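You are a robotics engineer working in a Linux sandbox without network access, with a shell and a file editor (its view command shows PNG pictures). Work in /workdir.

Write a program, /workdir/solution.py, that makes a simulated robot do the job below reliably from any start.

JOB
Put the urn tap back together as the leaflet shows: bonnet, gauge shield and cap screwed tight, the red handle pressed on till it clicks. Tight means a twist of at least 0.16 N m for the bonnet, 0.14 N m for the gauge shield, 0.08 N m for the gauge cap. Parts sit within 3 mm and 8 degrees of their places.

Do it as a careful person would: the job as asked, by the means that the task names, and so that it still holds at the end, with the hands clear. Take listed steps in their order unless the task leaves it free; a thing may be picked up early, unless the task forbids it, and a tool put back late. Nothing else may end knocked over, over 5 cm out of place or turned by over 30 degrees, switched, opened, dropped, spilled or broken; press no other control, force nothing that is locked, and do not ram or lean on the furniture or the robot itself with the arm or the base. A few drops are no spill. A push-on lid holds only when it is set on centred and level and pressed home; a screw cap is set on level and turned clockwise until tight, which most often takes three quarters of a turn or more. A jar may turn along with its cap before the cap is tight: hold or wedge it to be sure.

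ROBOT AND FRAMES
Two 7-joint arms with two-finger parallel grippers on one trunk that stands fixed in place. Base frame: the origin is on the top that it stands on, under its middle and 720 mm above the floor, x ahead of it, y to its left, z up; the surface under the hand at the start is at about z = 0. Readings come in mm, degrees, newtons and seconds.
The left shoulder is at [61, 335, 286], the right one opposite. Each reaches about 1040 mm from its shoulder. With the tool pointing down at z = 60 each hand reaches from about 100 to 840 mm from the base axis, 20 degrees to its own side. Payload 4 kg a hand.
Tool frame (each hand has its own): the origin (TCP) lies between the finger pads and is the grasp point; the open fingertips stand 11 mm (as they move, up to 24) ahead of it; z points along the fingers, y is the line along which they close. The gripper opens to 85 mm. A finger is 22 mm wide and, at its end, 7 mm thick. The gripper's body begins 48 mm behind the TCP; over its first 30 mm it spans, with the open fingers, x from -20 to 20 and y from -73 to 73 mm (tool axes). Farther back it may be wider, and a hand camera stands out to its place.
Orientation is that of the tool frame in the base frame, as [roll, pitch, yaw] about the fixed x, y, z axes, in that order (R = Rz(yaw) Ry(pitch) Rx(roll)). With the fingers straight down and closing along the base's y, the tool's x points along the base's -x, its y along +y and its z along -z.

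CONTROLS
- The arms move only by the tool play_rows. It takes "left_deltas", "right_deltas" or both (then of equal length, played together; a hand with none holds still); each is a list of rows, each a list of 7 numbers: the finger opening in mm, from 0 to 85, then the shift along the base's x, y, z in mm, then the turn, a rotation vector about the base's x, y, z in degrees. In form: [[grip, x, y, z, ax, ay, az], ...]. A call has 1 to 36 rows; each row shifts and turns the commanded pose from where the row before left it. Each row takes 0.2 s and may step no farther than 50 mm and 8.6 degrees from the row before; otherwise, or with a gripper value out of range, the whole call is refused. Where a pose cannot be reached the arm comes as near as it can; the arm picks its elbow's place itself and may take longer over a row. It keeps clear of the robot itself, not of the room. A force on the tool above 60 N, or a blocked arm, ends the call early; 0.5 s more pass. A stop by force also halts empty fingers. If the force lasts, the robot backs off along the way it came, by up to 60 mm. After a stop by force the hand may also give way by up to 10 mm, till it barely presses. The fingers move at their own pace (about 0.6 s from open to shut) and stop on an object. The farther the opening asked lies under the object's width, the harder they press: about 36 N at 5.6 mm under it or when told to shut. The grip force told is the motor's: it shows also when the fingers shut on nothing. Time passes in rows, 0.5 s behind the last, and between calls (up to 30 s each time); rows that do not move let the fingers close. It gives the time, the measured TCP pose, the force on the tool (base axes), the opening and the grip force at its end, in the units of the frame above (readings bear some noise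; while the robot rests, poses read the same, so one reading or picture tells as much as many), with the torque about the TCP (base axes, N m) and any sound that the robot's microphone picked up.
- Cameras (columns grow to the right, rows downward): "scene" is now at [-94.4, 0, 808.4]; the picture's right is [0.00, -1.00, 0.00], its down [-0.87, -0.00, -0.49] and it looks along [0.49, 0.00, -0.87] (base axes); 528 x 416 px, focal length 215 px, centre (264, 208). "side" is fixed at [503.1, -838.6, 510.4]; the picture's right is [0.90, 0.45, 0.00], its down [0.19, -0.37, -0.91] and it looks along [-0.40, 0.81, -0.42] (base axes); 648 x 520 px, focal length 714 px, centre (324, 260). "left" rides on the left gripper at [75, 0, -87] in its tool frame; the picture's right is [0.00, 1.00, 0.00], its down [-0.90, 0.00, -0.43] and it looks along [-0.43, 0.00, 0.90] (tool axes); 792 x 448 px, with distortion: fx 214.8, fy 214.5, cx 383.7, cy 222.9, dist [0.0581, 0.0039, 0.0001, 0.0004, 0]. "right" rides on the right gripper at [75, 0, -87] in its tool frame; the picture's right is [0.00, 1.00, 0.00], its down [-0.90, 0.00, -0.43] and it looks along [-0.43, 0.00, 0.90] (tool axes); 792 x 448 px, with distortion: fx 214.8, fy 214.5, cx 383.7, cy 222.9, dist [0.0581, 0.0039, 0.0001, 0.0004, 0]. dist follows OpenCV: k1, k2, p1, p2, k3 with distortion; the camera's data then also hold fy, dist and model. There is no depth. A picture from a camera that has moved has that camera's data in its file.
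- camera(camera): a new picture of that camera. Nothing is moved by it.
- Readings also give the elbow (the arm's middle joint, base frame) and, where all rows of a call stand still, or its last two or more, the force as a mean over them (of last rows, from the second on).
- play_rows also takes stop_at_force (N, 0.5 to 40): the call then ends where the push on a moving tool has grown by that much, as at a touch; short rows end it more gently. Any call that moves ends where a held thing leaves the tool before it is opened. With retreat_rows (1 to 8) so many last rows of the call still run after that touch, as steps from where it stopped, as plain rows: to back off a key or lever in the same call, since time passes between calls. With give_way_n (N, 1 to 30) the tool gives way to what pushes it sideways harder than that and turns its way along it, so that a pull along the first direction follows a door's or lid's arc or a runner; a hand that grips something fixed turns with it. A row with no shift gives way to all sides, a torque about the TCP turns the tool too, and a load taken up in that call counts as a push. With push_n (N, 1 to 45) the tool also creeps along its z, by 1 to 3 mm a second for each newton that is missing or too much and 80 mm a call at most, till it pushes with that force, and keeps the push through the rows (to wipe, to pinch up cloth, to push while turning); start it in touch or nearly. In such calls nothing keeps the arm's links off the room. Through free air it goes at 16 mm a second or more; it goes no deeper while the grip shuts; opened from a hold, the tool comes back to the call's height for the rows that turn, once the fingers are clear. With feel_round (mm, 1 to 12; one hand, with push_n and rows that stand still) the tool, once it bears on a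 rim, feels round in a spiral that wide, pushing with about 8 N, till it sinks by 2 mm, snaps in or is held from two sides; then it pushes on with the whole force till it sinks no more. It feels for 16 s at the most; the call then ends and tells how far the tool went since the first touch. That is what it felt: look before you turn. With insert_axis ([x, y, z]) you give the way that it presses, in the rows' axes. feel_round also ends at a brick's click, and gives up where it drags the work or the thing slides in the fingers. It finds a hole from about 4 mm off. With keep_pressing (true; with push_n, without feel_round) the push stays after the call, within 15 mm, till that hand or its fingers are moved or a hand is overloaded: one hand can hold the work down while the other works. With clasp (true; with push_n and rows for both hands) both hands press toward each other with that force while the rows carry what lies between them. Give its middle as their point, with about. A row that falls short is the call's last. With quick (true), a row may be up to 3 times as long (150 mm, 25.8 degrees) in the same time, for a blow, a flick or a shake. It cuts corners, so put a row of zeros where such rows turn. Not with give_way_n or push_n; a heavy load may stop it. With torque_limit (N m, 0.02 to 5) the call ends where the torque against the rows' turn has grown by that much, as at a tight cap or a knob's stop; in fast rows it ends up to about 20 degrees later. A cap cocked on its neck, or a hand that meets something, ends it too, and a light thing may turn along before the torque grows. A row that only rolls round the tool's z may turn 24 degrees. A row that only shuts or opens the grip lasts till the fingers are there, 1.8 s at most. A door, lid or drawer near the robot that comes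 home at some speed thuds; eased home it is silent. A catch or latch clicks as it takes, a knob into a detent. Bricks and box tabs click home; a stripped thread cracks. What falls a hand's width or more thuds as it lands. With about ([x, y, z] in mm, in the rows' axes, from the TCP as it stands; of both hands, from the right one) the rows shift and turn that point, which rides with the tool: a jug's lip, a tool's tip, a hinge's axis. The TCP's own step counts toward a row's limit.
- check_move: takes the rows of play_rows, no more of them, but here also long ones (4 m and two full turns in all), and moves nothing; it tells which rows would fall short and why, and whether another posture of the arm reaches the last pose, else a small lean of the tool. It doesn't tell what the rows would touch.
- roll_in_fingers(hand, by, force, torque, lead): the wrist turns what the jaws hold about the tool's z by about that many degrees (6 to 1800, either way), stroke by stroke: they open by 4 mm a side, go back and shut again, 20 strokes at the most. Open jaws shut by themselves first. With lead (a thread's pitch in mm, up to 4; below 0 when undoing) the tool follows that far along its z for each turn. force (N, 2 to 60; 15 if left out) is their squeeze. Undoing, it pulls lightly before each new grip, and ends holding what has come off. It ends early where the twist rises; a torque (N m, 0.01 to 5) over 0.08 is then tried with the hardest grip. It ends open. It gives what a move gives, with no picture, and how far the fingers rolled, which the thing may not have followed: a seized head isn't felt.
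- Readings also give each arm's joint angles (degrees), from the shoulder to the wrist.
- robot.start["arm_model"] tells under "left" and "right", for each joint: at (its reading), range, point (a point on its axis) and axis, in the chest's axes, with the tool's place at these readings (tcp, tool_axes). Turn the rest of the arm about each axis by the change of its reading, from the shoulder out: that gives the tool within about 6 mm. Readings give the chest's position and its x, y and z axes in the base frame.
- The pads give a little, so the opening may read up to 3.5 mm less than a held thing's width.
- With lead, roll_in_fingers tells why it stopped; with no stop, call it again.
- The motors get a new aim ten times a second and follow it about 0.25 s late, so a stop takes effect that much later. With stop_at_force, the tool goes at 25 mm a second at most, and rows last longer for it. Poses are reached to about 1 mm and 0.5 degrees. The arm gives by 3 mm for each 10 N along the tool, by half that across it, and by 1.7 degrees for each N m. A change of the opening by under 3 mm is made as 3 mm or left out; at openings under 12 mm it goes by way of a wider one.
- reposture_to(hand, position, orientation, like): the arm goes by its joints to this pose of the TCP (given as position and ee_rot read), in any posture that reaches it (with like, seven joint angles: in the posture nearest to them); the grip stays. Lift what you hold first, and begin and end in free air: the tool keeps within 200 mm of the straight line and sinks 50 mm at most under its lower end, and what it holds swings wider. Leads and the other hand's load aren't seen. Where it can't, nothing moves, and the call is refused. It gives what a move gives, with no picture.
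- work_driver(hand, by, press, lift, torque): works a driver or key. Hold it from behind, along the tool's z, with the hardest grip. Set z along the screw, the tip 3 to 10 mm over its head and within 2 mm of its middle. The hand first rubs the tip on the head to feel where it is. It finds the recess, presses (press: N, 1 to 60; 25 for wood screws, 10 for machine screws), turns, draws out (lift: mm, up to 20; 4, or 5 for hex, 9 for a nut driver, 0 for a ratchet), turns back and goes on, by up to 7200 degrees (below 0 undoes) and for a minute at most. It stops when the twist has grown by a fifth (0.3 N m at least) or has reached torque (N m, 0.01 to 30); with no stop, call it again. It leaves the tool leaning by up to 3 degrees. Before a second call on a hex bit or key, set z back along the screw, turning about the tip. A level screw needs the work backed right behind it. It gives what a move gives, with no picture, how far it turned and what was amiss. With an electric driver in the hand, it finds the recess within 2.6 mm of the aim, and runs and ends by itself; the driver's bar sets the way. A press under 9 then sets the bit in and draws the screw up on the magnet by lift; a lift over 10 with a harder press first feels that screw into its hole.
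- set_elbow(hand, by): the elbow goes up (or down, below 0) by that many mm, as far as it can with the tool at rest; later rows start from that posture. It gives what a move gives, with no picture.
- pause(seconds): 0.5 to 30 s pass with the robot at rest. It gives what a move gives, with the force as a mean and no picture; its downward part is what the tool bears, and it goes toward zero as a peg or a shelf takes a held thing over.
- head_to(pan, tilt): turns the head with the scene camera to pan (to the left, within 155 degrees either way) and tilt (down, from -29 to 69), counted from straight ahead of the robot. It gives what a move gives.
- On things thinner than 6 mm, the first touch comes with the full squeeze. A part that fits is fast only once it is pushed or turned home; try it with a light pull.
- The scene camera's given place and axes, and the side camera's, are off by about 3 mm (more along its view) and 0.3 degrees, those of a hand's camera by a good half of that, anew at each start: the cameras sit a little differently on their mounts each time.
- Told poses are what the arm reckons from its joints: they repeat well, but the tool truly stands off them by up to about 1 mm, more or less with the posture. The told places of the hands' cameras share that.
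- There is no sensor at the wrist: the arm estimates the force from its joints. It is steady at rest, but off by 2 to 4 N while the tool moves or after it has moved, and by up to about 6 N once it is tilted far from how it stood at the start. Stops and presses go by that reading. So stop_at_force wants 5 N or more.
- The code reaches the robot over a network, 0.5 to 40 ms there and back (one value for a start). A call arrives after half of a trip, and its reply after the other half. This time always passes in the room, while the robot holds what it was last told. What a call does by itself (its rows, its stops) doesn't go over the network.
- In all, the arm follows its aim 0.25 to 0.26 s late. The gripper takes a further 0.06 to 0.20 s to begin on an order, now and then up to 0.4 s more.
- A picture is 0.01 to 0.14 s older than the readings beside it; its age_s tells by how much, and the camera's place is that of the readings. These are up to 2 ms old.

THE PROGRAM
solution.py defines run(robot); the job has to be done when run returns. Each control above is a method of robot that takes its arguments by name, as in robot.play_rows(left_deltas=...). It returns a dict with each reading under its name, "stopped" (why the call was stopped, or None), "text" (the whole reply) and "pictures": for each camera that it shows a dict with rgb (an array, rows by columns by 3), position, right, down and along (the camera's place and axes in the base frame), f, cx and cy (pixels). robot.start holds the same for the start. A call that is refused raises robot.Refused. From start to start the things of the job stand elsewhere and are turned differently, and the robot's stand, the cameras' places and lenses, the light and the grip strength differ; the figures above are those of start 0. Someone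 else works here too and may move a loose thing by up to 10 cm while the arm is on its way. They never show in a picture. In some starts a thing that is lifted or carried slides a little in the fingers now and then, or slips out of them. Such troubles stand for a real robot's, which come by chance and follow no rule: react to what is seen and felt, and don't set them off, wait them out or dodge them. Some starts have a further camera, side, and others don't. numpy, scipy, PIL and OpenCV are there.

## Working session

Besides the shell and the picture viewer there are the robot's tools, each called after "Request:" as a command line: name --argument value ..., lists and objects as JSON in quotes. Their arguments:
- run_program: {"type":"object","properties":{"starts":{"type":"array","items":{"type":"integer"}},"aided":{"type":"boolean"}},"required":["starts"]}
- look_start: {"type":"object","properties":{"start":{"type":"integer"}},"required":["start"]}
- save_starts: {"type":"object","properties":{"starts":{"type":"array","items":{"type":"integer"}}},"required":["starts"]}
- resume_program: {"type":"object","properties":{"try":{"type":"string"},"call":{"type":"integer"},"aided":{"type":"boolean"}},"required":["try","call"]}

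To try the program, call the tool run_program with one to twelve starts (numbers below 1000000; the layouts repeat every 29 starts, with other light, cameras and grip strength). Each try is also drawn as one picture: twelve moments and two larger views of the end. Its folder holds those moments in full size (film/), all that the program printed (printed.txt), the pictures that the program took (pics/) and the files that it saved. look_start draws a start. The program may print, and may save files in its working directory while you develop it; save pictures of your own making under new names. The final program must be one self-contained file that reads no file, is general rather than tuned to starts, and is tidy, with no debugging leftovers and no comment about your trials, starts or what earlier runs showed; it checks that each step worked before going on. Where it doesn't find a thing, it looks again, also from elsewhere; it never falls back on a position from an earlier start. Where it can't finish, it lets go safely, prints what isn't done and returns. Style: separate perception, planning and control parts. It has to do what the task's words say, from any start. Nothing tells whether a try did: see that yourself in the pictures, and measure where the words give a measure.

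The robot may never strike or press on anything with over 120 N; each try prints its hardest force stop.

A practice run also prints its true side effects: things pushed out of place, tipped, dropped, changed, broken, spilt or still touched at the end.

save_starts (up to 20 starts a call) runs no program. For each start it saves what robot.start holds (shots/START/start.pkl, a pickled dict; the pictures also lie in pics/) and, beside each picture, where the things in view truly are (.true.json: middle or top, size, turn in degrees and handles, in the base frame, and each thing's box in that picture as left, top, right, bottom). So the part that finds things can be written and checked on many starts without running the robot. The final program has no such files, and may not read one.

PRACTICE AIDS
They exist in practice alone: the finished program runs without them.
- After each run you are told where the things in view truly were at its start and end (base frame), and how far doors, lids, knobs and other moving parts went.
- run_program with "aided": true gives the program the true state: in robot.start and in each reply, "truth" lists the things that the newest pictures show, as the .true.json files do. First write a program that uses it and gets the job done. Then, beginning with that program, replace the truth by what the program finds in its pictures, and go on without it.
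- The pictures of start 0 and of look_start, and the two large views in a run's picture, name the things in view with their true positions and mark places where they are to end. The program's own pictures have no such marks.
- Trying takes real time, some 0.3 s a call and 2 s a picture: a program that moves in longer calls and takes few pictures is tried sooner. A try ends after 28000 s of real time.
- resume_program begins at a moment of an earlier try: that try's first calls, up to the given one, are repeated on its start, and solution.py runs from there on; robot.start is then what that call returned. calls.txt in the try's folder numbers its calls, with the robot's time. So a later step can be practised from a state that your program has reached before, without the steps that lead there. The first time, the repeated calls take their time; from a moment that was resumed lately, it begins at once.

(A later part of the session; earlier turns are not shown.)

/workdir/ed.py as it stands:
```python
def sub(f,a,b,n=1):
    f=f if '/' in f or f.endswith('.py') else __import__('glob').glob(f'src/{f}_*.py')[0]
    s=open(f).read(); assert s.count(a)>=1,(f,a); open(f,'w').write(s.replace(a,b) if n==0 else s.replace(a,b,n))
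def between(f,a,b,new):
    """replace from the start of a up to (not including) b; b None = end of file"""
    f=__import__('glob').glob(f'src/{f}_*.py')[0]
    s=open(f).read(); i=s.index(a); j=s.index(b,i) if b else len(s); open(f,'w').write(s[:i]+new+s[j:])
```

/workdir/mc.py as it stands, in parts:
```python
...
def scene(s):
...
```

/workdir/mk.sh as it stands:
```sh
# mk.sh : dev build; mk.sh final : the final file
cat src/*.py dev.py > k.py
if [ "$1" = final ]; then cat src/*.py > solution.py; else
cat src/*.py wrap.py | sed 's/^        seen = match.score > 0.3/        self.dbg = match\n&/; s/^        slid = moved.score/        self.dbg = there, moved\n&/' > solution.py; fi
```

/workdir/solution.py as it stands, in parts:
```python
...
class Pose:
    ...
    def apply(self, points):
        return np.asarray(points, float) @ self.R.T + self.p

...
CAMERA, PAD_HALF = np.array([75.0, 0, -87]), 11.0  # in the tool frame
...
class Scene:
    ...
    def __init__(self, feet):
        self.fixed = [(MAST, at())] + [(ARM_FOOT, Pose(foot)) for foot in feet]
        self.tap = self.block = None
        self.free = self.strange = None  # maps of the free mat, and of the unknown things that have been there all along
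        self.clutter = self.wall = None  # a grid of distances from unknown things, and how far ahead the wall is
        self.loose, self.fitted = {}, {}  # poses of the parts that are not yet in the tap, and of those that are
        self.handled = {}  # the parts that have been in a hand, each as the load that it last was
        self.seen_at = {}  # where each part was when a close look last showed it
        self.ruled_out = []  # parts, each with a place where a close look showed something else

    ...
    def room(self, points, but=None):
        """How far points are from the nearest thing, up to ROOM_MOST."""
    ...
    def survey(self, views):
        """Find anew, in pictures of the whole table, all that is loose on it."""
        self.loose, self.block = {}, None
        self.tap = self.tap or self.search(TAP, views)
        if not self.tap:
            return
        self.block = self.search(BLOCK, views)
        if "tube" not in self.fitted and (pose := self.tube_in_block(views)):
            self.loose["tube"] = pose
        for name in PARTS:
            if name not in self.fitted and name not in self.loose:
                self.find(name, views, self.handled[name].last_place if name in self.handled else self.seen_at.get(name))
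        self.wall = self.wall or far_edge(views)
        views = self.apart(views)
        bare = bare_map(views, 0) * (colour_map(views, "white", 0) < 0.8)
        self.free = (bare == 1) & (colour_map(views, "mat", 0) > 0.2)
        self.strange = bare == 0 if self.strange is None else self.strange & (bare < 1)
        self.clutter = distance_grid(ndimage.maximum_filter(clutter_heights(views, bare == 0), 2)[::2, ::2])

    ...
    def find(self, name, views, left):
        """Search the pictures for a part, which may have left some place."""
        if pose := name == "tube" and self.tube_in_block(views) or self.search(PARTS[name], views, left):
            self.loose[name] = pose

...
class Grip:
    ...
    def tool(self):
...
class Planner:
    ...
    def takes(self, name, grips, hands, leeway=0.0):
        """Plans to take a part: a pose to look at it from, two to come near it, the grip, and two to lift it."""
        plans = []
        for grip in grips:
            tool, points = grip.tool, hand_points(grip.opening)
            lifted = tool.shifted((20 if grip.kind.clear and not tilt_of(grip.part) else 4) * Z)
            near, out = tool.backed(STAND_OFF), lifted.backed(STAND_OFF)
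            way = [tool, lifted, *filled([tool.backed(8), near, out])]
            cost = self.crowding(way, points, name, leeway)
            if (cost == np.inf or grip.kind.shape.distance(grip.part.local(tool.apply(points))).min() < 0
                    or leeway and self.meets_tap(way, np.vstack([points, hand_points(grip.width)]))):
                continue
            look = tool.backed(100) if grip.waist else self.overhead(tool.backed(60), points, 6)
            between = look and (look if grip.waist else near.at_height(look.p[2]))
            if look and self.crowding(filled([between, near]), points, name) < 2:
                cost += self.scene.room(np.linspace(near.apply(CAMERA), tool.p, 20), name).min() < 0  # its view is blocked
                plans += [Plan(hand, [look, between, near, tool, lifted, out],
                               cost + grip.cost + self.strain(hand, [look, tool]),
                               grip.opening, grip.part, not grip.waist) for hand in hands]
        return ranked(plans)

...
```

```bash
cd /workdir && python - <<'EOF'
from ed import *
sub('g', "# maps of the free mat, and of the unknown things that have been there all along", "# maps of the free mat, and of unknown things that were there all along")
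sub('g', "                self.find(name, views, self.handled[name].last_place if name in self.handled else self.seen_at.get(name))\n",
 "                last = self.handled[name].last_place if name in self.handled else self.seen_at.get(name)\n                self.find(name, views, last)\n")
sub('i', "                cost += self.scene.room(np.linspace(near.apply(CAMERA), tool.p, 20), name).min() < 0  # its view is blocked\n",
 "                line_of_sight = np.linspace(near.apply(CAMERA), tool.p, 20)\n                cost += self.scene.room(line_of_sight, name).min() < 0\n")
EOF
sh mk.sh final; awk 'length>120' solution.py; cat src/a_*.py src/b_*.py src/c_*.py
```

```text
"""Reassemble the urn tap with a two-armed robot, in the order of its leaflet.

Lengths are in mm, angles in degrees, places in the robot's base frame unless said otherwise.
Sections: geometry and models, perception, planning, control, the job.
"""
from contextlib import suppress
from copy import copy
from dataclasses import dataclass, field
from functools import reduce
from itertools import accumulate, chain, cycle, islice, product
from types import SimpleNamespace

import cv2
import numpy as np
from scipy import ndimage
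from scipy.spatial.transform import Rotation

# ======================================================================================
# Geometry
# ======================================================================================

HANDS = ("left", "right")
X, Y, Z = np.eye(3)
LEVEL = X + Y


def unit(v):
    v = np.asarray(v, float)
    return v / np.maximum(np.linalg.norm(v, axis=-1, keepdims=True), 1e-12)


def turn(axis, degrees):
    """Rotation matrix about an axis."""
    return Rotation.from_rotvec(unit(axis) * np.radians(degrees)).as_matrix()


def heading(degrees):
    """Level unit vector."""
    return np.array([np.cos(np.radians(degrees)), np.sin(np.radians(degrees)), 0.0])


def bearing(v):
    return np.degrees(np.arctan2(v[1], v[0]))


def wrap(degrees, period=360.0):
    return (degrees + period / 2) % period - period / 2


def level_distance(a, b):
    return np.linalg.norm((a - b) * LEVEL, axis=-1)


def angle_between(a, b):
    return np.degrees(np.arccos(np.clip(unit(a) @ unit(b), -1, 1)))


def swing(a, b):
    """The shortest rotation that takes direction a to direction b."""
    axis = np.cross(a, b)
    if np.linalg.norm(axis) < 1e-9:
        axis = np.cross(a, X if abs(a[0]) < 0.9 else Y)
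    return turn(axis, angle_between(a, b))


@dataclass(frozen=True)
class Pose:
    """A frame: origin p, and axes as the columns of R."""
    p: np.ndarray
    R: np.ndarray = field(default_factory=lambda: np.eye(3))

    def __matmul__(self, other):
        return Pose(self.p + self.R @ other.p, self.R @ other.R)

    def inverse(self):
        return Pose(-self.R.T @ self.p, self.R.T)

    def apply(self, points):
        return np.asarray(points, float) @ self.R.T + self.p

    def local(self, points):
        return (np.asarray(points, float) - self.p) @ self.R

    def shifted(self, by):
        return Pose(self.p + by, self.R)

    def turned(self, R, about=None):
        about = self.p if about is None else about
        return Pose(about + R @ (self.p - about), R @ self.R)

    def toward(self, other, share):
        """The pose that far along the straight way to another."""
        spin = Rotation.from_matrix(other.R @ self.R.T).as_rotvec()
        return Pose(self.p + share * (other.p - self.p), Rotation.from_rotvec(share * spin).as_matrix() @ self.R)

    def gap(self, other):
        """Distance and angle to another pose."""
        return np.linalg.norm(other.p - self.p), np.degrees(Rotation.from_matrix(other.R @ self.R.T).magnitude())

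    def at_height(self, z):
        return Pose(self.p * LEVEL + z * Z, self.R)

    def backed(self, by):
        """The pose drawn back along its own z."""
        return self.shifted(-by * self.axis)

    @property
    def axis(self):
        return self.R[:, 2]


def at(x=0.0, y=0.0, z=0.0, R=np.eye(3)):
    return Pose(np.array([x, y, z], float), R)


def tool_down(yaw):
    """Tool axes with the fingers straight down and the hand's camera on the side that yaw names."""
    return np.column_stack([heading(yaw), heading(yaw - 90), -Z])


# ======================================================================================
# Shapes
# ======================================================================================


def line_samples(a, b, spacing):
    """Points along a straight edge, with their tangents."""
    a, b = np.asarray(a, float), np.asarray(b, float)
    n = max(int(np.linalg.norm(b - a) / spacing), 1)
    return a + (np.arange(n)[:, None] + 0.5) / n * (b - a), np.tile(unit(b - a), (n, 1))


def ring_samples(radius, height, spacing):
    """Points round a circle about z, with their tangents."""
    a = np.linspace(0, 2 * np.pi, max(int(2 * np.pi * radius / spacing), 12), endpoint=False)
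    return (np.column_stack([radius * np.cos(a), radius * np.sin(a), np.full(len(a), height)]),
            np.column_stack([-np.sin(a), np.cos(a), 0 * a]))


def joined(samples):
    return tuple(np.concatenate(column) for column in zip(*samples))


def box_distance(beyond):
    """Distance from a box, given how far points lie beyond it in each direction; below 0 inside."""
    return np.linalg.norm(np.maximum(beyond, 0), axis=-1) + np.minimum(beyond.max(-1), 0)


class Lathe:
    """A body turned about z. Outline and bore are lists of (height, radius), from below."""

    def __init__(self, outline, bore=(), rings=None, sides=True):
        self.outline = np.array(outline, float)
        self.bore = np.array(bore, float).reshape(-1, 2)
        ends = self.outline[[0, -1], 0]
        self.rings = rings or list(outline) + [(h, r) for h, r in bore if h in ends]
        self.sides = sides

    def radius(self, height):
        return np.interp(height, *self.outline.T, left=-1, right=-1)

    def inside(self, points):
        r, h = np.hypot(points[..., 0], points[..., 1]), points[..., 2]
        solid = r < self.radius(h)
        return solid & (r > np.interp(h, *self.bore.T, left=-1, right=-1)) if len(self.bore) else solid

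    def distance(self, points):
        """From points to the cylinder that encloses it."""
        h = points[..., 2]
        return box_distance(np.stack([np.hypot(points[..., 0], points[..., 1]) - self.outline[:, 1].max(),
                                      np.maximum(self.outline[0, 0] - h, h - self.outline[-1, 0])], -1))

    def edges(self, eye, spacing):
        """The sharp rings, and the lines where the side turns away from an eye."""
        samples = [ring_samples(r, h, spacing) for h, r in self.rings]
        for (h0, r0), (h1, r1) in zip(self.outline, self.outline[1:]):
            if self.sides and h1 - h0 > spacing:
                cosine = (r0 + (r1 - r0) / (h1 - h0) * (eye[2] - h0)) / max(np.hypot(*eye[:2]), 1e-6)
                for side in (-1, 1) if abs(cosine) < 1 else ():
                    out = heading(bearing(eye) + side * np.degrees(np.arccos(cosine)))
                    samples.append(line_samples(r0 * out + h0 * Z, r1 * out + h1 * Z, spacing))
        return joined(samples)

    def hulls(self):
        """Convex pieces, each as its corner points."""
        around = np.array([heading(a) for a in range(0, 360, 20)])
        return [np.vstack([r0 * around + h0 * Z, r1 * around + h1 * Z])
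                for (h0, r0), (h1, r1) in zip(self.outline, self.outline[1:]) if h1 > h0]


class Block:
    """A box from corner low to corner high; its width along x may flare toward the top."""

    def __init__(self, low, high, flare=0.0):
        self.low, self.high, self.flare = np.array(low, float), np.array(high, float), flare
        self.corners = np.array([[x + side * flare * top, y, z] for side, x in ((-1, low[0]), (1, high[0]))
                                 for y in (low[1], high[1]) for top, z in enumerate((low[2], high[2]))], float)

    def inside(self, points):
        more = self.flare * (points[..., 2:] - self.low[2]) / (self.high[2] - self.low[2]) * X
        return ((points > self.low - more) & (points < self.high + more)).all(-1)

    def distance(self, points):
        return box_distance(np.maximum(self.corners.min(0) - points, points - self.corners.max(0)))

    def skin(self, spacing):
        """Points that cover its faces."""
        grid = np.stack(np.meshgrid(*[np.linspace(a, b, int(np.ceil((b - a) / spacing)) + 1)
                                      for a, b in zip(self.low, self.high)]), -1).reshape(-1, 3)
        return grid[((grid == self.low) | (grid == self.high)).any(1)]

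    def edges(self, eye, spacing):
        return joined(line_samples(self.corners[i], self.corners[i | bit], spacing)
                      for i in range(8) for bit in (1, 2, 4) if not i & bit)

    def hulls(self):
        return [self.corners]


class Shape:
    """A thing made of pieces, each with its pose. Plain pieces hide edges but show none."""

    def __init__(self, *pieces, plain=(), spacing=1.2):
        def posed(group):
            return [piece if isinstance(piece, tuple) else (piece, at()) for piece in group]
        self.drawn, self.spacing, self.filters = posed(pieces), spacing, []
        self.pieces = self.drawn + posed(plain)
        self.hulls = [pose.apply(hull) for piece, pose in self.pieces for hull in piece.hulls()]
        self.corners = np.vstack(self.hulls)

    def inside(self, points):
        return np.any([piece.inside(pose.local(points)) for piece, pose in self.pieces], axis=0)

    def distance(self, points):
        return np.min([piece.distance(pose.local(points)) for piece, pose in self.pieces], axis=0)

    def placed(self, pose):
        """Its convex pieces when it has this pose."""
        return [pose.apply(hull) for hull in self.hulls]

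    def hides(self, points, eye):
        """Whether the thing stands between points and an eye."""
        steps = np.concatenate([np.arange(0.7, 12, 1.2), np.arange(12, 130, 2.5)])
        return self.inside(points[:, None] + unit(eye - points)[:, None] * steps[:, None]).any(1)

    def only(self, wanted):
        """The same shape, showing only the edge points for which wanted(points, eye) holds."""
        shape = copy(self)
        shape.filters = self.filters + [wanted]
        return shape

    def finer(self):
        """The same shape with twice as many edge points, for a close look."""
        shape = copy(self)
        shape.spacing = self.spacing / 2
        return shape

    def behind(self, other, pose):
        """The same shape, less the edges that another one hides, whose pose is given in this one's frame."""
        return self.only(lambda points, eye: ~other.hides(pose.local(points), pose.local(eye)))

    def edges(self, eye):
        """Points and tangents of the edges that an eye sees."""
        samples = []
        for piece, pose in self.drawn:
            points, tangents = piece.edges(pose.local(eye), self.spacing)
            samples.append((pose.apply(points), tangents @ pose.R.T))
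        points, tangents = joined(samples)
        for wanted in self.filters + [lambda points, eye: ~self.hides(points, eye)]:
            kept = wanted(points, eye)
            points, tangents = points[kept], tangents[kept]
        return points, tangents


# ======================================================================================
# Models of the tap, its parts and the robot
# ======================================================================================


def ring(radius, low, high, bore=None):
    """An upright cylinder of which only the top face gives sharp edges."""
    return Lathe([(low, radius), (high, radius)], [(high - 26, bore), (high, bore)] if bore else (),
                 rings=[(high, r) for r in (radius, bore) if r], sides=False)


@dataclass
class Kind:
    """What is known of a thing beforehand. Its frame has the origin in the middle of its underside."""
    label: str
    shape: Shape
    colour: str
    grip: float = 0.0  # the fingertips' height on it when it is taken from straight above
    waists: tuple = ()  # the heights at which it can be taken in any other way, the best first
    squeeze: float = 0.0  # the opening to ask for
    dip: float = 0.0  # how far its axis slopes when it lies
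    two_ended: bool = False  # either end may be up
    soft: bool = False  # it gives between the fingers
    coils: Shape = None  # lines that run the way its wire does
    level: float = 99.0  # its colour is looked for no higher than this
    crisp: tuple = (0, 0)  # standing and lying, it shows at least this share of its edges from close by

    def __post_init__(self):
        corners = self.shape.corners
        self.height = corners[:, 2].max()
        self.middle = self.height / 2 * Z
        self.round = all(isinstance(piece, Lathe) for piece, _ in self.shape.pieces)
        self.clear = self.colour == "glass"  # standing, it shows little but its top rim
        self.long = np.ptp(corners, axis=0).max() > 45

    def girth(self, height):
        """Across it at a height."""
        return 2 * self.shape.corners[abs(self.shape.corners[:, 2] - height) < 9, 0].max(
            initial=self.shape.pieces[0][0].radius(height))

    @property
    def width(self):
        """Across it where it is taken from straight above."""
        return self.girth(self.waists[0]) if self.round else 2 * self.shape.pieces[1][0].high[1]

    def resting(self, tilt, place=np.zeros(3), yaw=0.0, on_edge=False):
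        """Its pose when it rests with its middle over a place: upright (0), lying (90) or upside down (180)."""
        flat = tilt == 90 and not on_edge
        R = turn(Z, yaw) @ turn(Y, tilt + self.dip * flat) @ turn(Z, 90 * flat)
        return Pose(place - R @ self.middle * LEVEL - (self.shape.corners @ R[2]).min() * Z, R)

    def place(self, pose):
        """The place under its middle, on the table or on the tap's base plate, when it rests in this pose."""
        raised = pose.apply(self.shape.corners)[:, 2].min() > 0.7 * PLATE_TOP
        return pose.apply(self.middle) * LEVEL + raised * PLATE_TOP * Z


WIDE_RIM, NARROW_RIM, NARROW_X = 72.0, 90.0, 67.9  # the tap's frame stands under its wide socket, x along the pipe
PLATE, PLATE_TOP = Block([-33.9, -33.4, 0], [135, 33.4, 6.5]), 8.0
LETTERING = Block([14, -34, 0], [86, -14, PLATE_TOP])

TAP = Kind("tap body", Shape(
    PLATE, Block([106.5, -19.5, 7], [117.3, 19.5, 71.5]),
    ring(15.3, 40, WIDE_RIM, 12.1), (ring(11.9, 40, NARROW_RIM, 8.1), at(NARROW_X)),
    *[(ring(4.7, 6, 12), at(x, y)) for x in (-24.1, 126.8) for y in (-25, 25)],
    plain=[(Lathe([(0, 11), (105, 11)]), at(z=48, R=turn(Y, 90))), Block([96, -16, 32], [106, 16, 64]),
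           Lathe([(18, 8), (40, 8)])], spacing=2.0), "navy", level=6)
BLOCK = Kind("draining block", Shape(Block([-50, -20, 0], [50, 20, 18]), (ring(4.2, 6, 18), at(-25)),
                                     (ring(7.5, 6, 18), at(25)), spacing=2.0), "white")
TUBE_IN_BLOCK = at(25, 0, 4)

PARTS = dict(  # in the order in which they are looked for, the plainest to see first
    bonnet=Kind("bonnet", Shape(Lathe(
        [(0, 20.2), (23, 20.3), (41.5, 14)], [(0, 16.5), (14, 16.5), (28, 4.6), (41.5, 4.6)],
        rings=[(0, 20.2), (0, 16.5), (41.5, 14), (41.5, 4.6)])), "black", grip=8, waists=(14, 3), squeeze=30),
    cap=Kind("gauge cap", Shape(Lathe(
        [(0, 15.7), (13.5, 15.7), (15, 14.2)], [(0, 12.8), (11, 12.8)], rings=[(0, 15.7), (0, 12.8), (15, 14.2)])),
        "yellow", grip=3, waists=(9, 2), crisp=(0.65, 0.45)),
    cup=Kind("seat cup", Shape(Lathe([(0, 8.5), (3, 10.6), (22, 10.6)], [(6, 4.8), (22, 4.8)])),
             "blue", grip=14, waists=(16, 4), squeeze=16.5, soft=True),
    handle=Kind("tap handle", Shape(Lathe([(0, 10), (16.2, 10)], [(0, 5), (12, 5)]),
                                    Block([-6.9, -4.7, 16.2], [6.9, 4.7, 49.4], 3.7)),
                "red", grip=20, waists=(12, 42), dip=8.7),
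    seal=Kind("gauge seal", Shape(Lathe([(0, 7), (8, 7)], [(0, 3), (8, 3)]), spacing=0.8),
              "orange", grip=4, waists=(6,), squeeze=8, two_ended=True, soft=True),
    stem=Kind("valve stem", Shape(Lathe(
        [(0, 3.1), (2, 4), (14, 4), (14, 7.9), (17.3, 7.9), (17.3, 4), (50.7, 4), (52.5, 3.1)],
        rings=[(0, 3.1), (14, 7.9), (17.3, 7.9), (17.3, 4), (52.3, 3.3)])),
        "green", grip=30, waists=(38,), dip=6.7, level=12),
    shield=Kind("gauge shield", Shape(Lathe(
        [(0, 15.8), (14, 15.8), (14, 11.8), (96, 11.8)], [(0, 12.5), (10, 12.5), (10, 8.5), (96, 8.5)])),
        "metal", grip=76, waists=(81, 55, 7), dip=2.8),
    spring=Kind("valve spring", Shape(Lathe([(0, 7.2), (16, 7.2)], [(0, 5.3), (16, 5.3)])),
                "metal", grip=4, waists=(10,), squeeze=8, two_ended=True, coils=Shape(Lathe(
                    [(0, 7.2), (16, 7.2)], [(0, 5.3), (16, 5.3)], list(product(range(17), (5.3, 7.2))), sides=False))),
    tube=Kind("sight tube", Shape(Lathe([(0, 7), (100, 7)], [(0, 5.3), (100, 5.3)])),
              "glass", grip=76, waists=(85, 50), squeeze=10, two_ended=True),
)


@dataclass(frozen=True)
class Step:
    """One picture of the leaflet: a part, its place along the pipe, and the heights of its underside on its way in."""
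    part: str
    x: float
    meets: float  # where it first has to fit into or over something
    rests: float  # where it is let go, or its thread begins
    home: float  # where it ends
    over: str = ""  # the part that it has to fit first; otherwise that is the socket
    centred: float = 0.0  # where it has to be over the socket's middle, if that differs
    torque: float = 0.0  # the twist that it is screwed down with, N m
    clicks: bool = False
    play: float = 2.5  # how far above where it rests it may stop and still be in
    slack: float = 3.0  # how far above its place it may seem to be in a picture
    sunk: bool = False  # it ends out of the light, deep in its socket

    @property
    def clears(self):
        """The height of what stands in its place before it."""
        return step_of(self.over).home + PARTS[self.over].height if self.over else self.meets


STEPS = (Step("cup", 0, WIDE_RIM, 58.5, 57.5),
         Step("stem", 0, 79.5, 66, 65.5, over="cup", slack=3.5),
         Step("spring", 0, 118, 85, 83, over="stem", slack=8),
         Step("bonnet", 0, 80.5, 69.5, 64.3, over="stem", centred=73, torque=0.3, play=5),
         Step("handle", 0, 118, 109, 106, over="stem", clicks=True, slack=6),
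         Step("seal", NARROW_X, NARROW_RIM, 86.3, 66, play=1.4, sunk=True),
         Step("tube", NARROW_X, NARROW_RIM, 74.3, 74, slack=7),
         Step("shield", NARROW_X, 165, 88, 82, over="tube", centred=94, torque=0.3, play=6),
         Step("cap", NARROW_X, 178, 177, 172, over="shield", torque=0.2, play=4))


def step_of(name):
    return next(step for step in STEPS if step.part == name)


MAST = Shape(Lathe([(0, 50), (45, 50)]), Lathe([(45, 38), (85, 38)]), Block([-105, -27, 85], [77, 27, 105]),
             (Lathe([(0, 18), (660, 18)]), at(z=105, R=turn(Y, -14))))
ARM_FOOT = Shape(Lathe([(0, 48), (290, 48)]))

CAMERA, PAD_HALF = np.array([75.0, 0, -87]), 11.0  # in the tool frame
HAND_BODY = np.vstack(
    [block.skin(14) for block in (Block([20, -17, -116], [99, 17, -78]), Block([-64, -25, -119], [-38, 25, -76]),
                                  Block([-45, -48, -174], [79, 48, -141]))]
    + [ring_samples(44 if z > -170 else 54, z, 22)[0] for z in range(-95, -370, -22)])
FINGER_EDGES = np.array([
    [[10.32, 48.62, 8.04], [9.83, 42.35, 8.48]], [[8.15, 42.65, 10.84], [-4.46, 42.65, 11.04]],
    [[-11.2, 42.65, 5.08], [-11.26, 42.65, -23.98]], [[10.17, 49.48, 2.24], [11.1, 48.51, 7.34]],
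    [[6.67, 55.95, -21.04], [6.93, 55.62, -5.07]], [[16.74, 33.31, -62.78], [16.71, 40.26, -54.6]],
    [[9.62, 14.66, -48.32], [9.47, 7.72, -48.25]], [[9.65, 6.94, -48.6], [9.55, 0.95, -50.16]],
    [[6.19, 66.94, -32.74], [6.69, 60.49, -30.93]], [[-12.43, 62.28, -39.45], [-12.41, 60.82, -50.65]],
    [[7.62, 22.65, -53.93], [7.76, 20.14, -51.74]], [[7.53, 19.47, -51.19], [7.52, 16.09, -49.72]],
    [[11.52, 72.04, -56.12], [11.49, 74.04, -40.6]]])


def fingertips(opening):
    """How far the fingertips stand ahead of the TCP."""
    return np.sqrt(57.5 ** 2 - (37 - (85.4 - opening) / 2) ** 2) - 33


def finger_blocks(opening):
    """Pads, knuckles and links of both fingers, in the tool frame."""
    tip, y = fingertips(opening), opening / 2
    one = [([-PAD_HALF, y, tip - 8], [PAD_HALF, y + 8, tip]), ([-PAD_HALF, y, tip - 38], [PAD_HALF, y + 13, tip - 8]),
           ([-20, y, tip - 58], [20, y + 32, tip - 38]), ([-20, 0, -95], [20, max(y + 32, 64), tip - 58])]
    return [Block(low, high) for low, high in one] + [
        Block([low[0], -high[1], low[2]], [high[0], -low[1], high[2]]) for low, high in one]


def hand_points(opening, load=None):
    """Points all over a hand and what it holds, in the tool frame."""
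    points = [HAND_BODY] + [block.skin(8 if block.high[0] < 20 else 14) for block in finger_blocks(opening)]
    if load:
        points.append(load.pose.apply(load.kind.shape.corners[::2]))
    return np.vstack(points)


@dataclass
class Load:
    """A part in a hand, with its pose in the tool frame."""
    name: str
    pose: Pose
    last_place: np.ndarray = None  # of its middle in the room, while it was held

    @property
    def kind(self):
        return PARTS[self.name]


class Trouble(Exception):
    """Something did not go as planned."""
```

```bash
cd /workdir && cat src/d_*.py src/e_*.py src/f_*.py
```

```text
# ======================================================================================
# Perception
# ======================================================================================


class View:
    """A picture with the pinhole camera that took it."""

    def __init__(self, picture, pose=None):
        self.rgb = np.asarray(picture["rgb"], np.uint8)
        self.pose = pose or self.told_pose(picture)
        self.focal = np.array([picture["f"], picture.get("fy", picture["f"])], float)
        self.centre = np.array([picture["cx"], picture["cy"]], float) - 0.5
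        self.dist = np.array(picture.get("dist", np.zeros(5)), float)
        self.cache = {}
        self.covered = np.zeros(self.rgb.shape[:2], np.uint8)

    @staticmethod
    def told_pose(picture):
        axes = np.column_stack([picture["right"], picture["down"], picture["along"]])
        return Pose(np.array(picture["position"], float), Rotation.from_matrix(axes).as_matrix())

    def project(self, points):
        """Pixels of points; those behind the camera or far off its axis land outside the picture."""
        c = self.pose.local(points)
        x, y = np.moveaxis(np.clip(c[..., :2] / np.maximum(c[..., 2:], 1e-3), -4, 4), -1, 0)
        k1, k2, p1, p2, k3 = self.dist
        r2 = x * x + y * y
        grow = 1 + r2 * (k1 + r2 * (k2 + r2 * k3))
        bent = np.stack([x * grow + 2 * p1 * x * y + p2 * (r2 + 2 * x * x),
                         y * grow + 2 * p2 * x * y + p1 * (r2 + 2 * y * y)], -1)
        return np.where(c[..., 2:] > 1, bent * self.focal + self.centre, -1e3)

    def sees(self, pixels, border=3):
        return ((pixels > border) & (pixels < np.array(self.rgb.shape[1::-1]) - 1 - border)).all(-1)

    def ahead(self, hull):
        """The corners of a convex piece; if it reaches behind the camera, points all through its part in front."""
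        front = self.pose.local(hull)[:, 2] > 2
        if front.all() or not front.any():
            return hull[front]
        points = np.linspace(hull[front][:, None], hull, 24).reshape(-1, 3)
        return points[self.pose.local(points)[:, 2] > 2]

    def draw(self, mask, hulls):
        """Fill the outlines of convex pieces into a mask."""
        for points in map(self.ahead, hulls):
            if len(points):
                cv2.fillConvexPoly(mask, cv2.convexHull(np.round(self.project(points) * 8).astype(np.int32)),
                                   1, shift=3)
        return mask

    def cover(self, hulls):
        """The same view, less what these convex pieces stand in front of."""
        view = copy(self)
        view.covered = self.covered | cv2.dilate(self.draw(np.zeros_like(self.covered), hulls), np.ones((5, 5)))
        return view

    def seen_from(self, frame):
        """The same view, with the camera's pose given in another frame."""
        view = copy(self)
        view.pose = frame.inverse() @ self.pose
        return view

    def open_at(self, pixels):
        """Whether pixels are in the picture and not covered."""
        inside = self.sees(pixels)
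        column, row = np.moveaxis(np.round(pixels * inside[..., None]).astype(int), -1, 0)
        return inside & (self.covered[row, column] == 0)

    def shows(self, points):
        return self.open_at(self.project(points))

    def normals(self, points, tangents):
        """Pixels of edge points, and the edges' normals in the picture."""
        pixels = self.project(points)
        along = unit(self.project(points + 0.2 * tangents) - pixels)
        return pixels, along[:, ::-1] * [1, -1]

    def steepness(self, pixels, normals):
        """How fast the colour changes across edges at pixels (any shape that ends in points by 2)."""
        if "slopes" not in self.cache:
            smooth = cv2.GaussianBlur(self.rgb.astype(np.float32), (0, 0), 0.6)
            self.cache["slopes"] = [np.int16(4 * cv2.Scharr(smooth, cv2.CV_32F, *order)) for order in ((1, 0), (0, 1))]
        grid = pixels.reshape(-1, len(normals), 2).astype(np.float32)
        dx, dy = (cv2.remap(slope, grid, None, cv2.INTER_CUBIC) / 128 for slope in self.cache["slopes"])
        across = np.linalg.norm(dx * normals[:, :1] + dy * normals[:, 1:], axis=-1)
        along = np.linalg.norm(dx * normals[:, 1:] - dy * normals[:, :1], axis=-1)
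        return np.maximum(across - 0.5 * along, 0).reshape(pixels.shape[:-1])

    def nearest_edges(self, pixels, normals, reach):
        """How far along its normal the picture's edge lies from each pixel, and how clear it is (0 to 1)."""
        steps = np.arange(-reach - 0.25, reach + 0.3, 0.25)
        steep = self.steepness(pixels + steps[:, None, None] * normals, normals)
        before, here, after = steep[:-2], steep[1:-1], steep[2:]
        peaks = np.where((here >= before) & (here > after), here, 0)
        best = (np.sqrt(peaks) * np.exp(-0.5 * (steps[1:-1, None] / reach) ** 2)).argmax(0), np.arange(len(pixels))
        bend = np.maximum(2 * here[best] - before[best] - after[best], 1e-6)
        offsets = steps[1:-1][best[0]] + 0.125 * np.clip((after[best] - before[best]) / bend, -1, 1)
        return offsets, np.clip((peaks[best] - 3) / 12, 0, 1)


@dataclass
class Match:
    """A fitted pose, and how well the pictures bear it out."""
    pose: Pose
    score: float = 0.0  # the share of the shape's edges that are seen
    edges: int = 0  # how many edge points were looked for
    colour: float = 0.0  # the share of its silhouette that has its colour
    footprint: float = 0.0  # how well its patch on the table's map stands out

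    @property
    def evidence(self):
        return self.edges * (self.score - 0.35)

    @property
    def convincing(self):
        """Edges and colour bear it out, or the edges do so well that the colour may be lost in glare."""
        return self.score > (0.27 if self.colour > 0.25 else 0.7 if self.colour > 0.05 else 0.8)


def fit(shape, guess, views, spread, pivot=np.zeros(3), axes=np.eye(3), reaches=(4, 3, 2, 1.5, 1.2, 1.2)):
    """Move a shape until its edges lie on those in the pictures.

    spread tells how far the guess may be off: three shifts along axes, and three turns about them at the shape's pivot.
    """
    centre, state = guess.apply(pivot), np.zeros(6)
    spread = np.maximum(np.array(spread, float), 1e-3)
    pose, score = guess, 0.0
    for reach in reaches:
        slopes, offsets, clarity = [], [], []
        for view in views:
            points, tangents = shape.edges(pose.local(view.pose.p))
            wanted = view.shows(pose.apply(points))
            if wanted.sum() < 6:
                continue
            points = pose.apply(points[wanted])
            pixels, normals = view.normals(points, tangents[wanted] @ pose.R.T)
            offset, clear = view.nearest_edges(pixels, normals, reach)
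            push = np.column_stack([((view.project(points + 0.1 * a) - pixels) * normals).sum(1) / 0.1 for a in axes.T])
            lever = np.radians((points - pose.apply(pivot)) @ axes)
            slopes.append(np.hstack([push, np.cross(lever, push)]))
            offsets.append(offset)
            clarity.append(clear)
        if not slopes:
            return Match(guess)
        slopes, offsets, clarity = np.vstack(slopes), np.concatenate(offsets), np.concatenate(clarity)
        step, noise = np.zeros(6), 0.25 ** 2 * max(len(offsets) / 25, 1)
        for _ in range(4):
            weights = clarity / (1 + ((offsets - slopes @ step) / max(reach / 3, 0.4)) ** 2) ** 2 / noise
            step = np.linalg.solve(slopes.T @ (slopes * weights[:, None]) + np.diag(spread ** -2),
                                   slopes.T @ (weights * offsets) - state / spread ** 2)
        state += step
        spin = Rotation.from_rotvec(np.radians(axes @ state[3:])).as_matrix()
        pose = guess.turned(spin, centre).shifted(axes @ state[:3])
        score = np.mean((abs(offsets - slopes @ step) < 0.7) * np.minimum(2 * clarity, 1))
    return Match(pose, score, len(offsets))


def shift_search(shape, guesses, views, shifts):
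    """The guess, with one of the shifts added, whose edges lie best on those in the pictures."""
    best, found = -1.0, guesses[0]
    for guess in guesses:
        total, count = np.zeros((2, len(shifts)))
        for view in views:
            points, tangents = (a[::len(a) // 140 + 1] for a in shape.edges(guess.local(view.pose.p)))
            if len(points) < 6:
                continue
            _, normals = view.normals(guess.apply(points), tangents @ guess.R.T)
            pixels = view.project(guess.apply(points) + shifts[:, None])
            shown = view.open_at(pixels)
            total += (np.sqrt(np.minimum(view.steepness(pixels, normals), 16)) * shown).sum(1)
            count += shown.sum(1)
        merit = total / (count + 0.15 * count.max() + 1)
        if merit.max() > best:
            best, found = merit.max(), guess.shifted(shifts[merit.argmax()])
    return found


def level_shifts(reach, step):
    steps = np.arange(-int(reach / step), int(reach / step) + 1) * step
    shifts = np.array([[x, y, 0] for x in steps for y in steps])
    return shifts[np.linalg.norm(shifts, axis=1) <= reach]


def camera_mount(picture, tool):
    """Where a hand's camera sits on its tool, from the outline of the open fingers in its picture."""
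    view = View(picture, tool.inverse() @ View.told_pose(picture))
    edges = joined(line_samples(a * side, b * side, np.linalg.norm(b - a) / 8.5)
                   for a, b in FINGER_EDGES for side in ([1, 1, 1], [1, -1, 1]))
    outline = SimpleNamespace(edges=lambda eye: edges)
    shifts = np.mgrid[-5:6, -5:6, -5:6].reshape(3, -1).T
    _, normals = view.normals(*edges)
    sharp = np.minimum(view.steepness(view.project(edges[0] + shifts[:, None]), normals), 20).mean(1)
    match = fit(outline, at(*shifts[sharp.argmax()]), [view], [3, 3, 3, 0.15, 0.15, 0.15], pivot=view.pose.p,
                reaches=(3, 2, 1.5, 1.5))
    return match.pose.inverse() @ view.pose


def ramp(values, low, high):
    return np.clip((values - low) / (high - low), 0, 1)


def tints(view):
    """Red and blue over green, and lightness, of each pixel: logarithms, counted from those of the green mat."""
    logs = np.log(cv2.GaussianBlur(view.rgb.astype(np.float32), (0, 0), 0.7) + 8)
    tint = np.dstack([logs[..., 0] - logs[..., 1], logs[..., 2] - logs[..., 1], logs[..., 1]])
    sample = tint[::3, ::3].reshape(-1, 3)
    green = -sample[:, :2].mean(1)
    sample = sample[(green > 0.08) & (green < 0.3) & (abs(sample[:, 0] - sample[:, 1]) < 0.35) & (sample[:, 2] > 4.3)]
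    if len(sample) < 50:
        return tint - np.float32([-0.12, -0.18, 4.95])
    counts, *bins = np.histogram2d(sample[:, 0], sample[:, 1], 40, [[-0.5, 0.3]] * 2)
    peak = np.unravel_index(ndimage.gaussian_filter(counts, 1).argmax(), counts.shape)
    near = np.hypot(*(sample[:, :2] - [bins[0][peak[0]], bins[1][peak[1]]]).T) < 0.08
    return tint - np.median(sample[near], 0)


def likeness(view, colour):
    """How well each pixel fits a colour, from 0 to 255."""
    if "tints" not in view.cache:
        view.cache["tints"] = np.float16(tints(view))
    if colour not in view.cache:
        red, blue, light = np.moveaxis(np.float32(view.cache["tints"]), -1, 0)
        strength, hue = np.hypot(red, blue), np.degrees(np.arctan2(blue, red))
        grey = ramp(np.hypot(red - 0.17, blue - 0.08), 0.22, 0.12) * ramp(strength, 0.06, 0.13)
        if colour in HUES:
            middle, spread, least = HUES[colour]
            like = ramp(abs(wrap(hue - middle)), 1.4 * spread, spread) * ramp(strength, 0.6 * least, least)
        elif colour == "mat":
            like = (strength < 0.09) & (light > -0.7)
        elif colour == "bare":
            wood = (np.hypot(red - 0.36, blue + 0.1) < 0.14) & (abs(light) < 0.6)
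            like = np.maximum(likeness(view, "mat") > 0,
                              cv2.morphologyEx(np.uint8(wood), cv2.MORPH_OPEN, np.ones((9, 9))))
        else:
            like = dict(black=grey * ramp(light, -0.25, -0.55), white=grey * ramp(light, -0.05, 0.15),
                        metal=np.maximum(grey * ramp(light, -1.0, -0.5), ramp(light, 0.25, 0.45) * (strength < 0.35)),
                        glass=ramp(light - cv2.medianBlur(np.uint8(np.clip(light * 100 + 128, 0, 255)), 41) / 100
                                   + 1.28, 0.02, 0.08) * (strength < 0.2))[colour]
        view.cache[colour] = np.uint8(255 * np.float32(like))
    return view.cache[colour]


HUES = dict(blue=(140, 14, 0.35), green=(220, 20, 0.35), red=(4, 13, 0.55), orange=(-40, 14, 0.5),
            yellow=(-70, 11, 0.45), navy=(100, 25, 0.25), rust=(-20, 22, 0.5))  # hue, its spread, least strength


def sampled(view, colour, points):
    """Likeness to a colour (0 to 1) where points appear, and whether they do."""
    pixels = view.project(points).astype(np.float32)
    flat = pixels.reshape(-1, pixels.shape[-2], 2)
    shown = cv2.remap(1 - view.covered, flat, None, cv2.INTER_NEAREST).reshape(pixels.shape[:-1]) > 0
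    return cv2.remap(likeness(view, colour), flat, None, cv2.INTER_LINEAR).reshape(shown.shape) / 255 * shown, shown


CELL = 2.5
GROUND = np.moveaxis(np.mgrid[-130:650:CELL, -620:720:CELL, 0:1], 0, -1)[:, :, 0]


def cell_of(points):
    """Row and column in a map of the table."""
    cells = np.round((np.asarray(points)[..., :2] - GROUND[0, 0, :2]) / CELL).astype(int)
    return tuple(np.moveaxis(np.clip(cells, 0, np.array(GROUND.shape[:2]) - 1), -1, 0))


def colour_map(views, colour, level):
    """A map of the table: how much the views agree that there is this colour at this height."""
    total, weights = 0.0, 1e-9
    for view in views:
        like, shown = sampled(view, colour, GROUND + level * Z)
        weight = shown * (300 / np.linalg.norm(GROUND - view.pose.p, axis=-1)) ** 4
        total, weights = total + like * weight, weights + weight
    return np.float32(total / weights)


def bare_map(views, level):
    """A map of the table: 1 where a view sees bare table through this height, 0 where none does, 0.5 where unseen."""
    bare, shown = np.any([np.array(sampled(view, "bare", GROUND + level * Z)) > 0.5 for view in views], axis=0)
    return np.float32(np.where(shown, bare, 0.5))


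def far_edge(views):
    """How far ahead the mat ends, which is where the wall stands."""
    beyond = GROUND + 400 * X
    mat = np.any([ndimage.binary_opening(sampled(view, "mat", beyond)[0] > 0.5, np.ones((9, 9)))
                  for view in views], axis=0)
    return beyond[mat.sum(1) > 40, 0, 0].max(initial=GROUND[-1, 0, 0] - 50)
```

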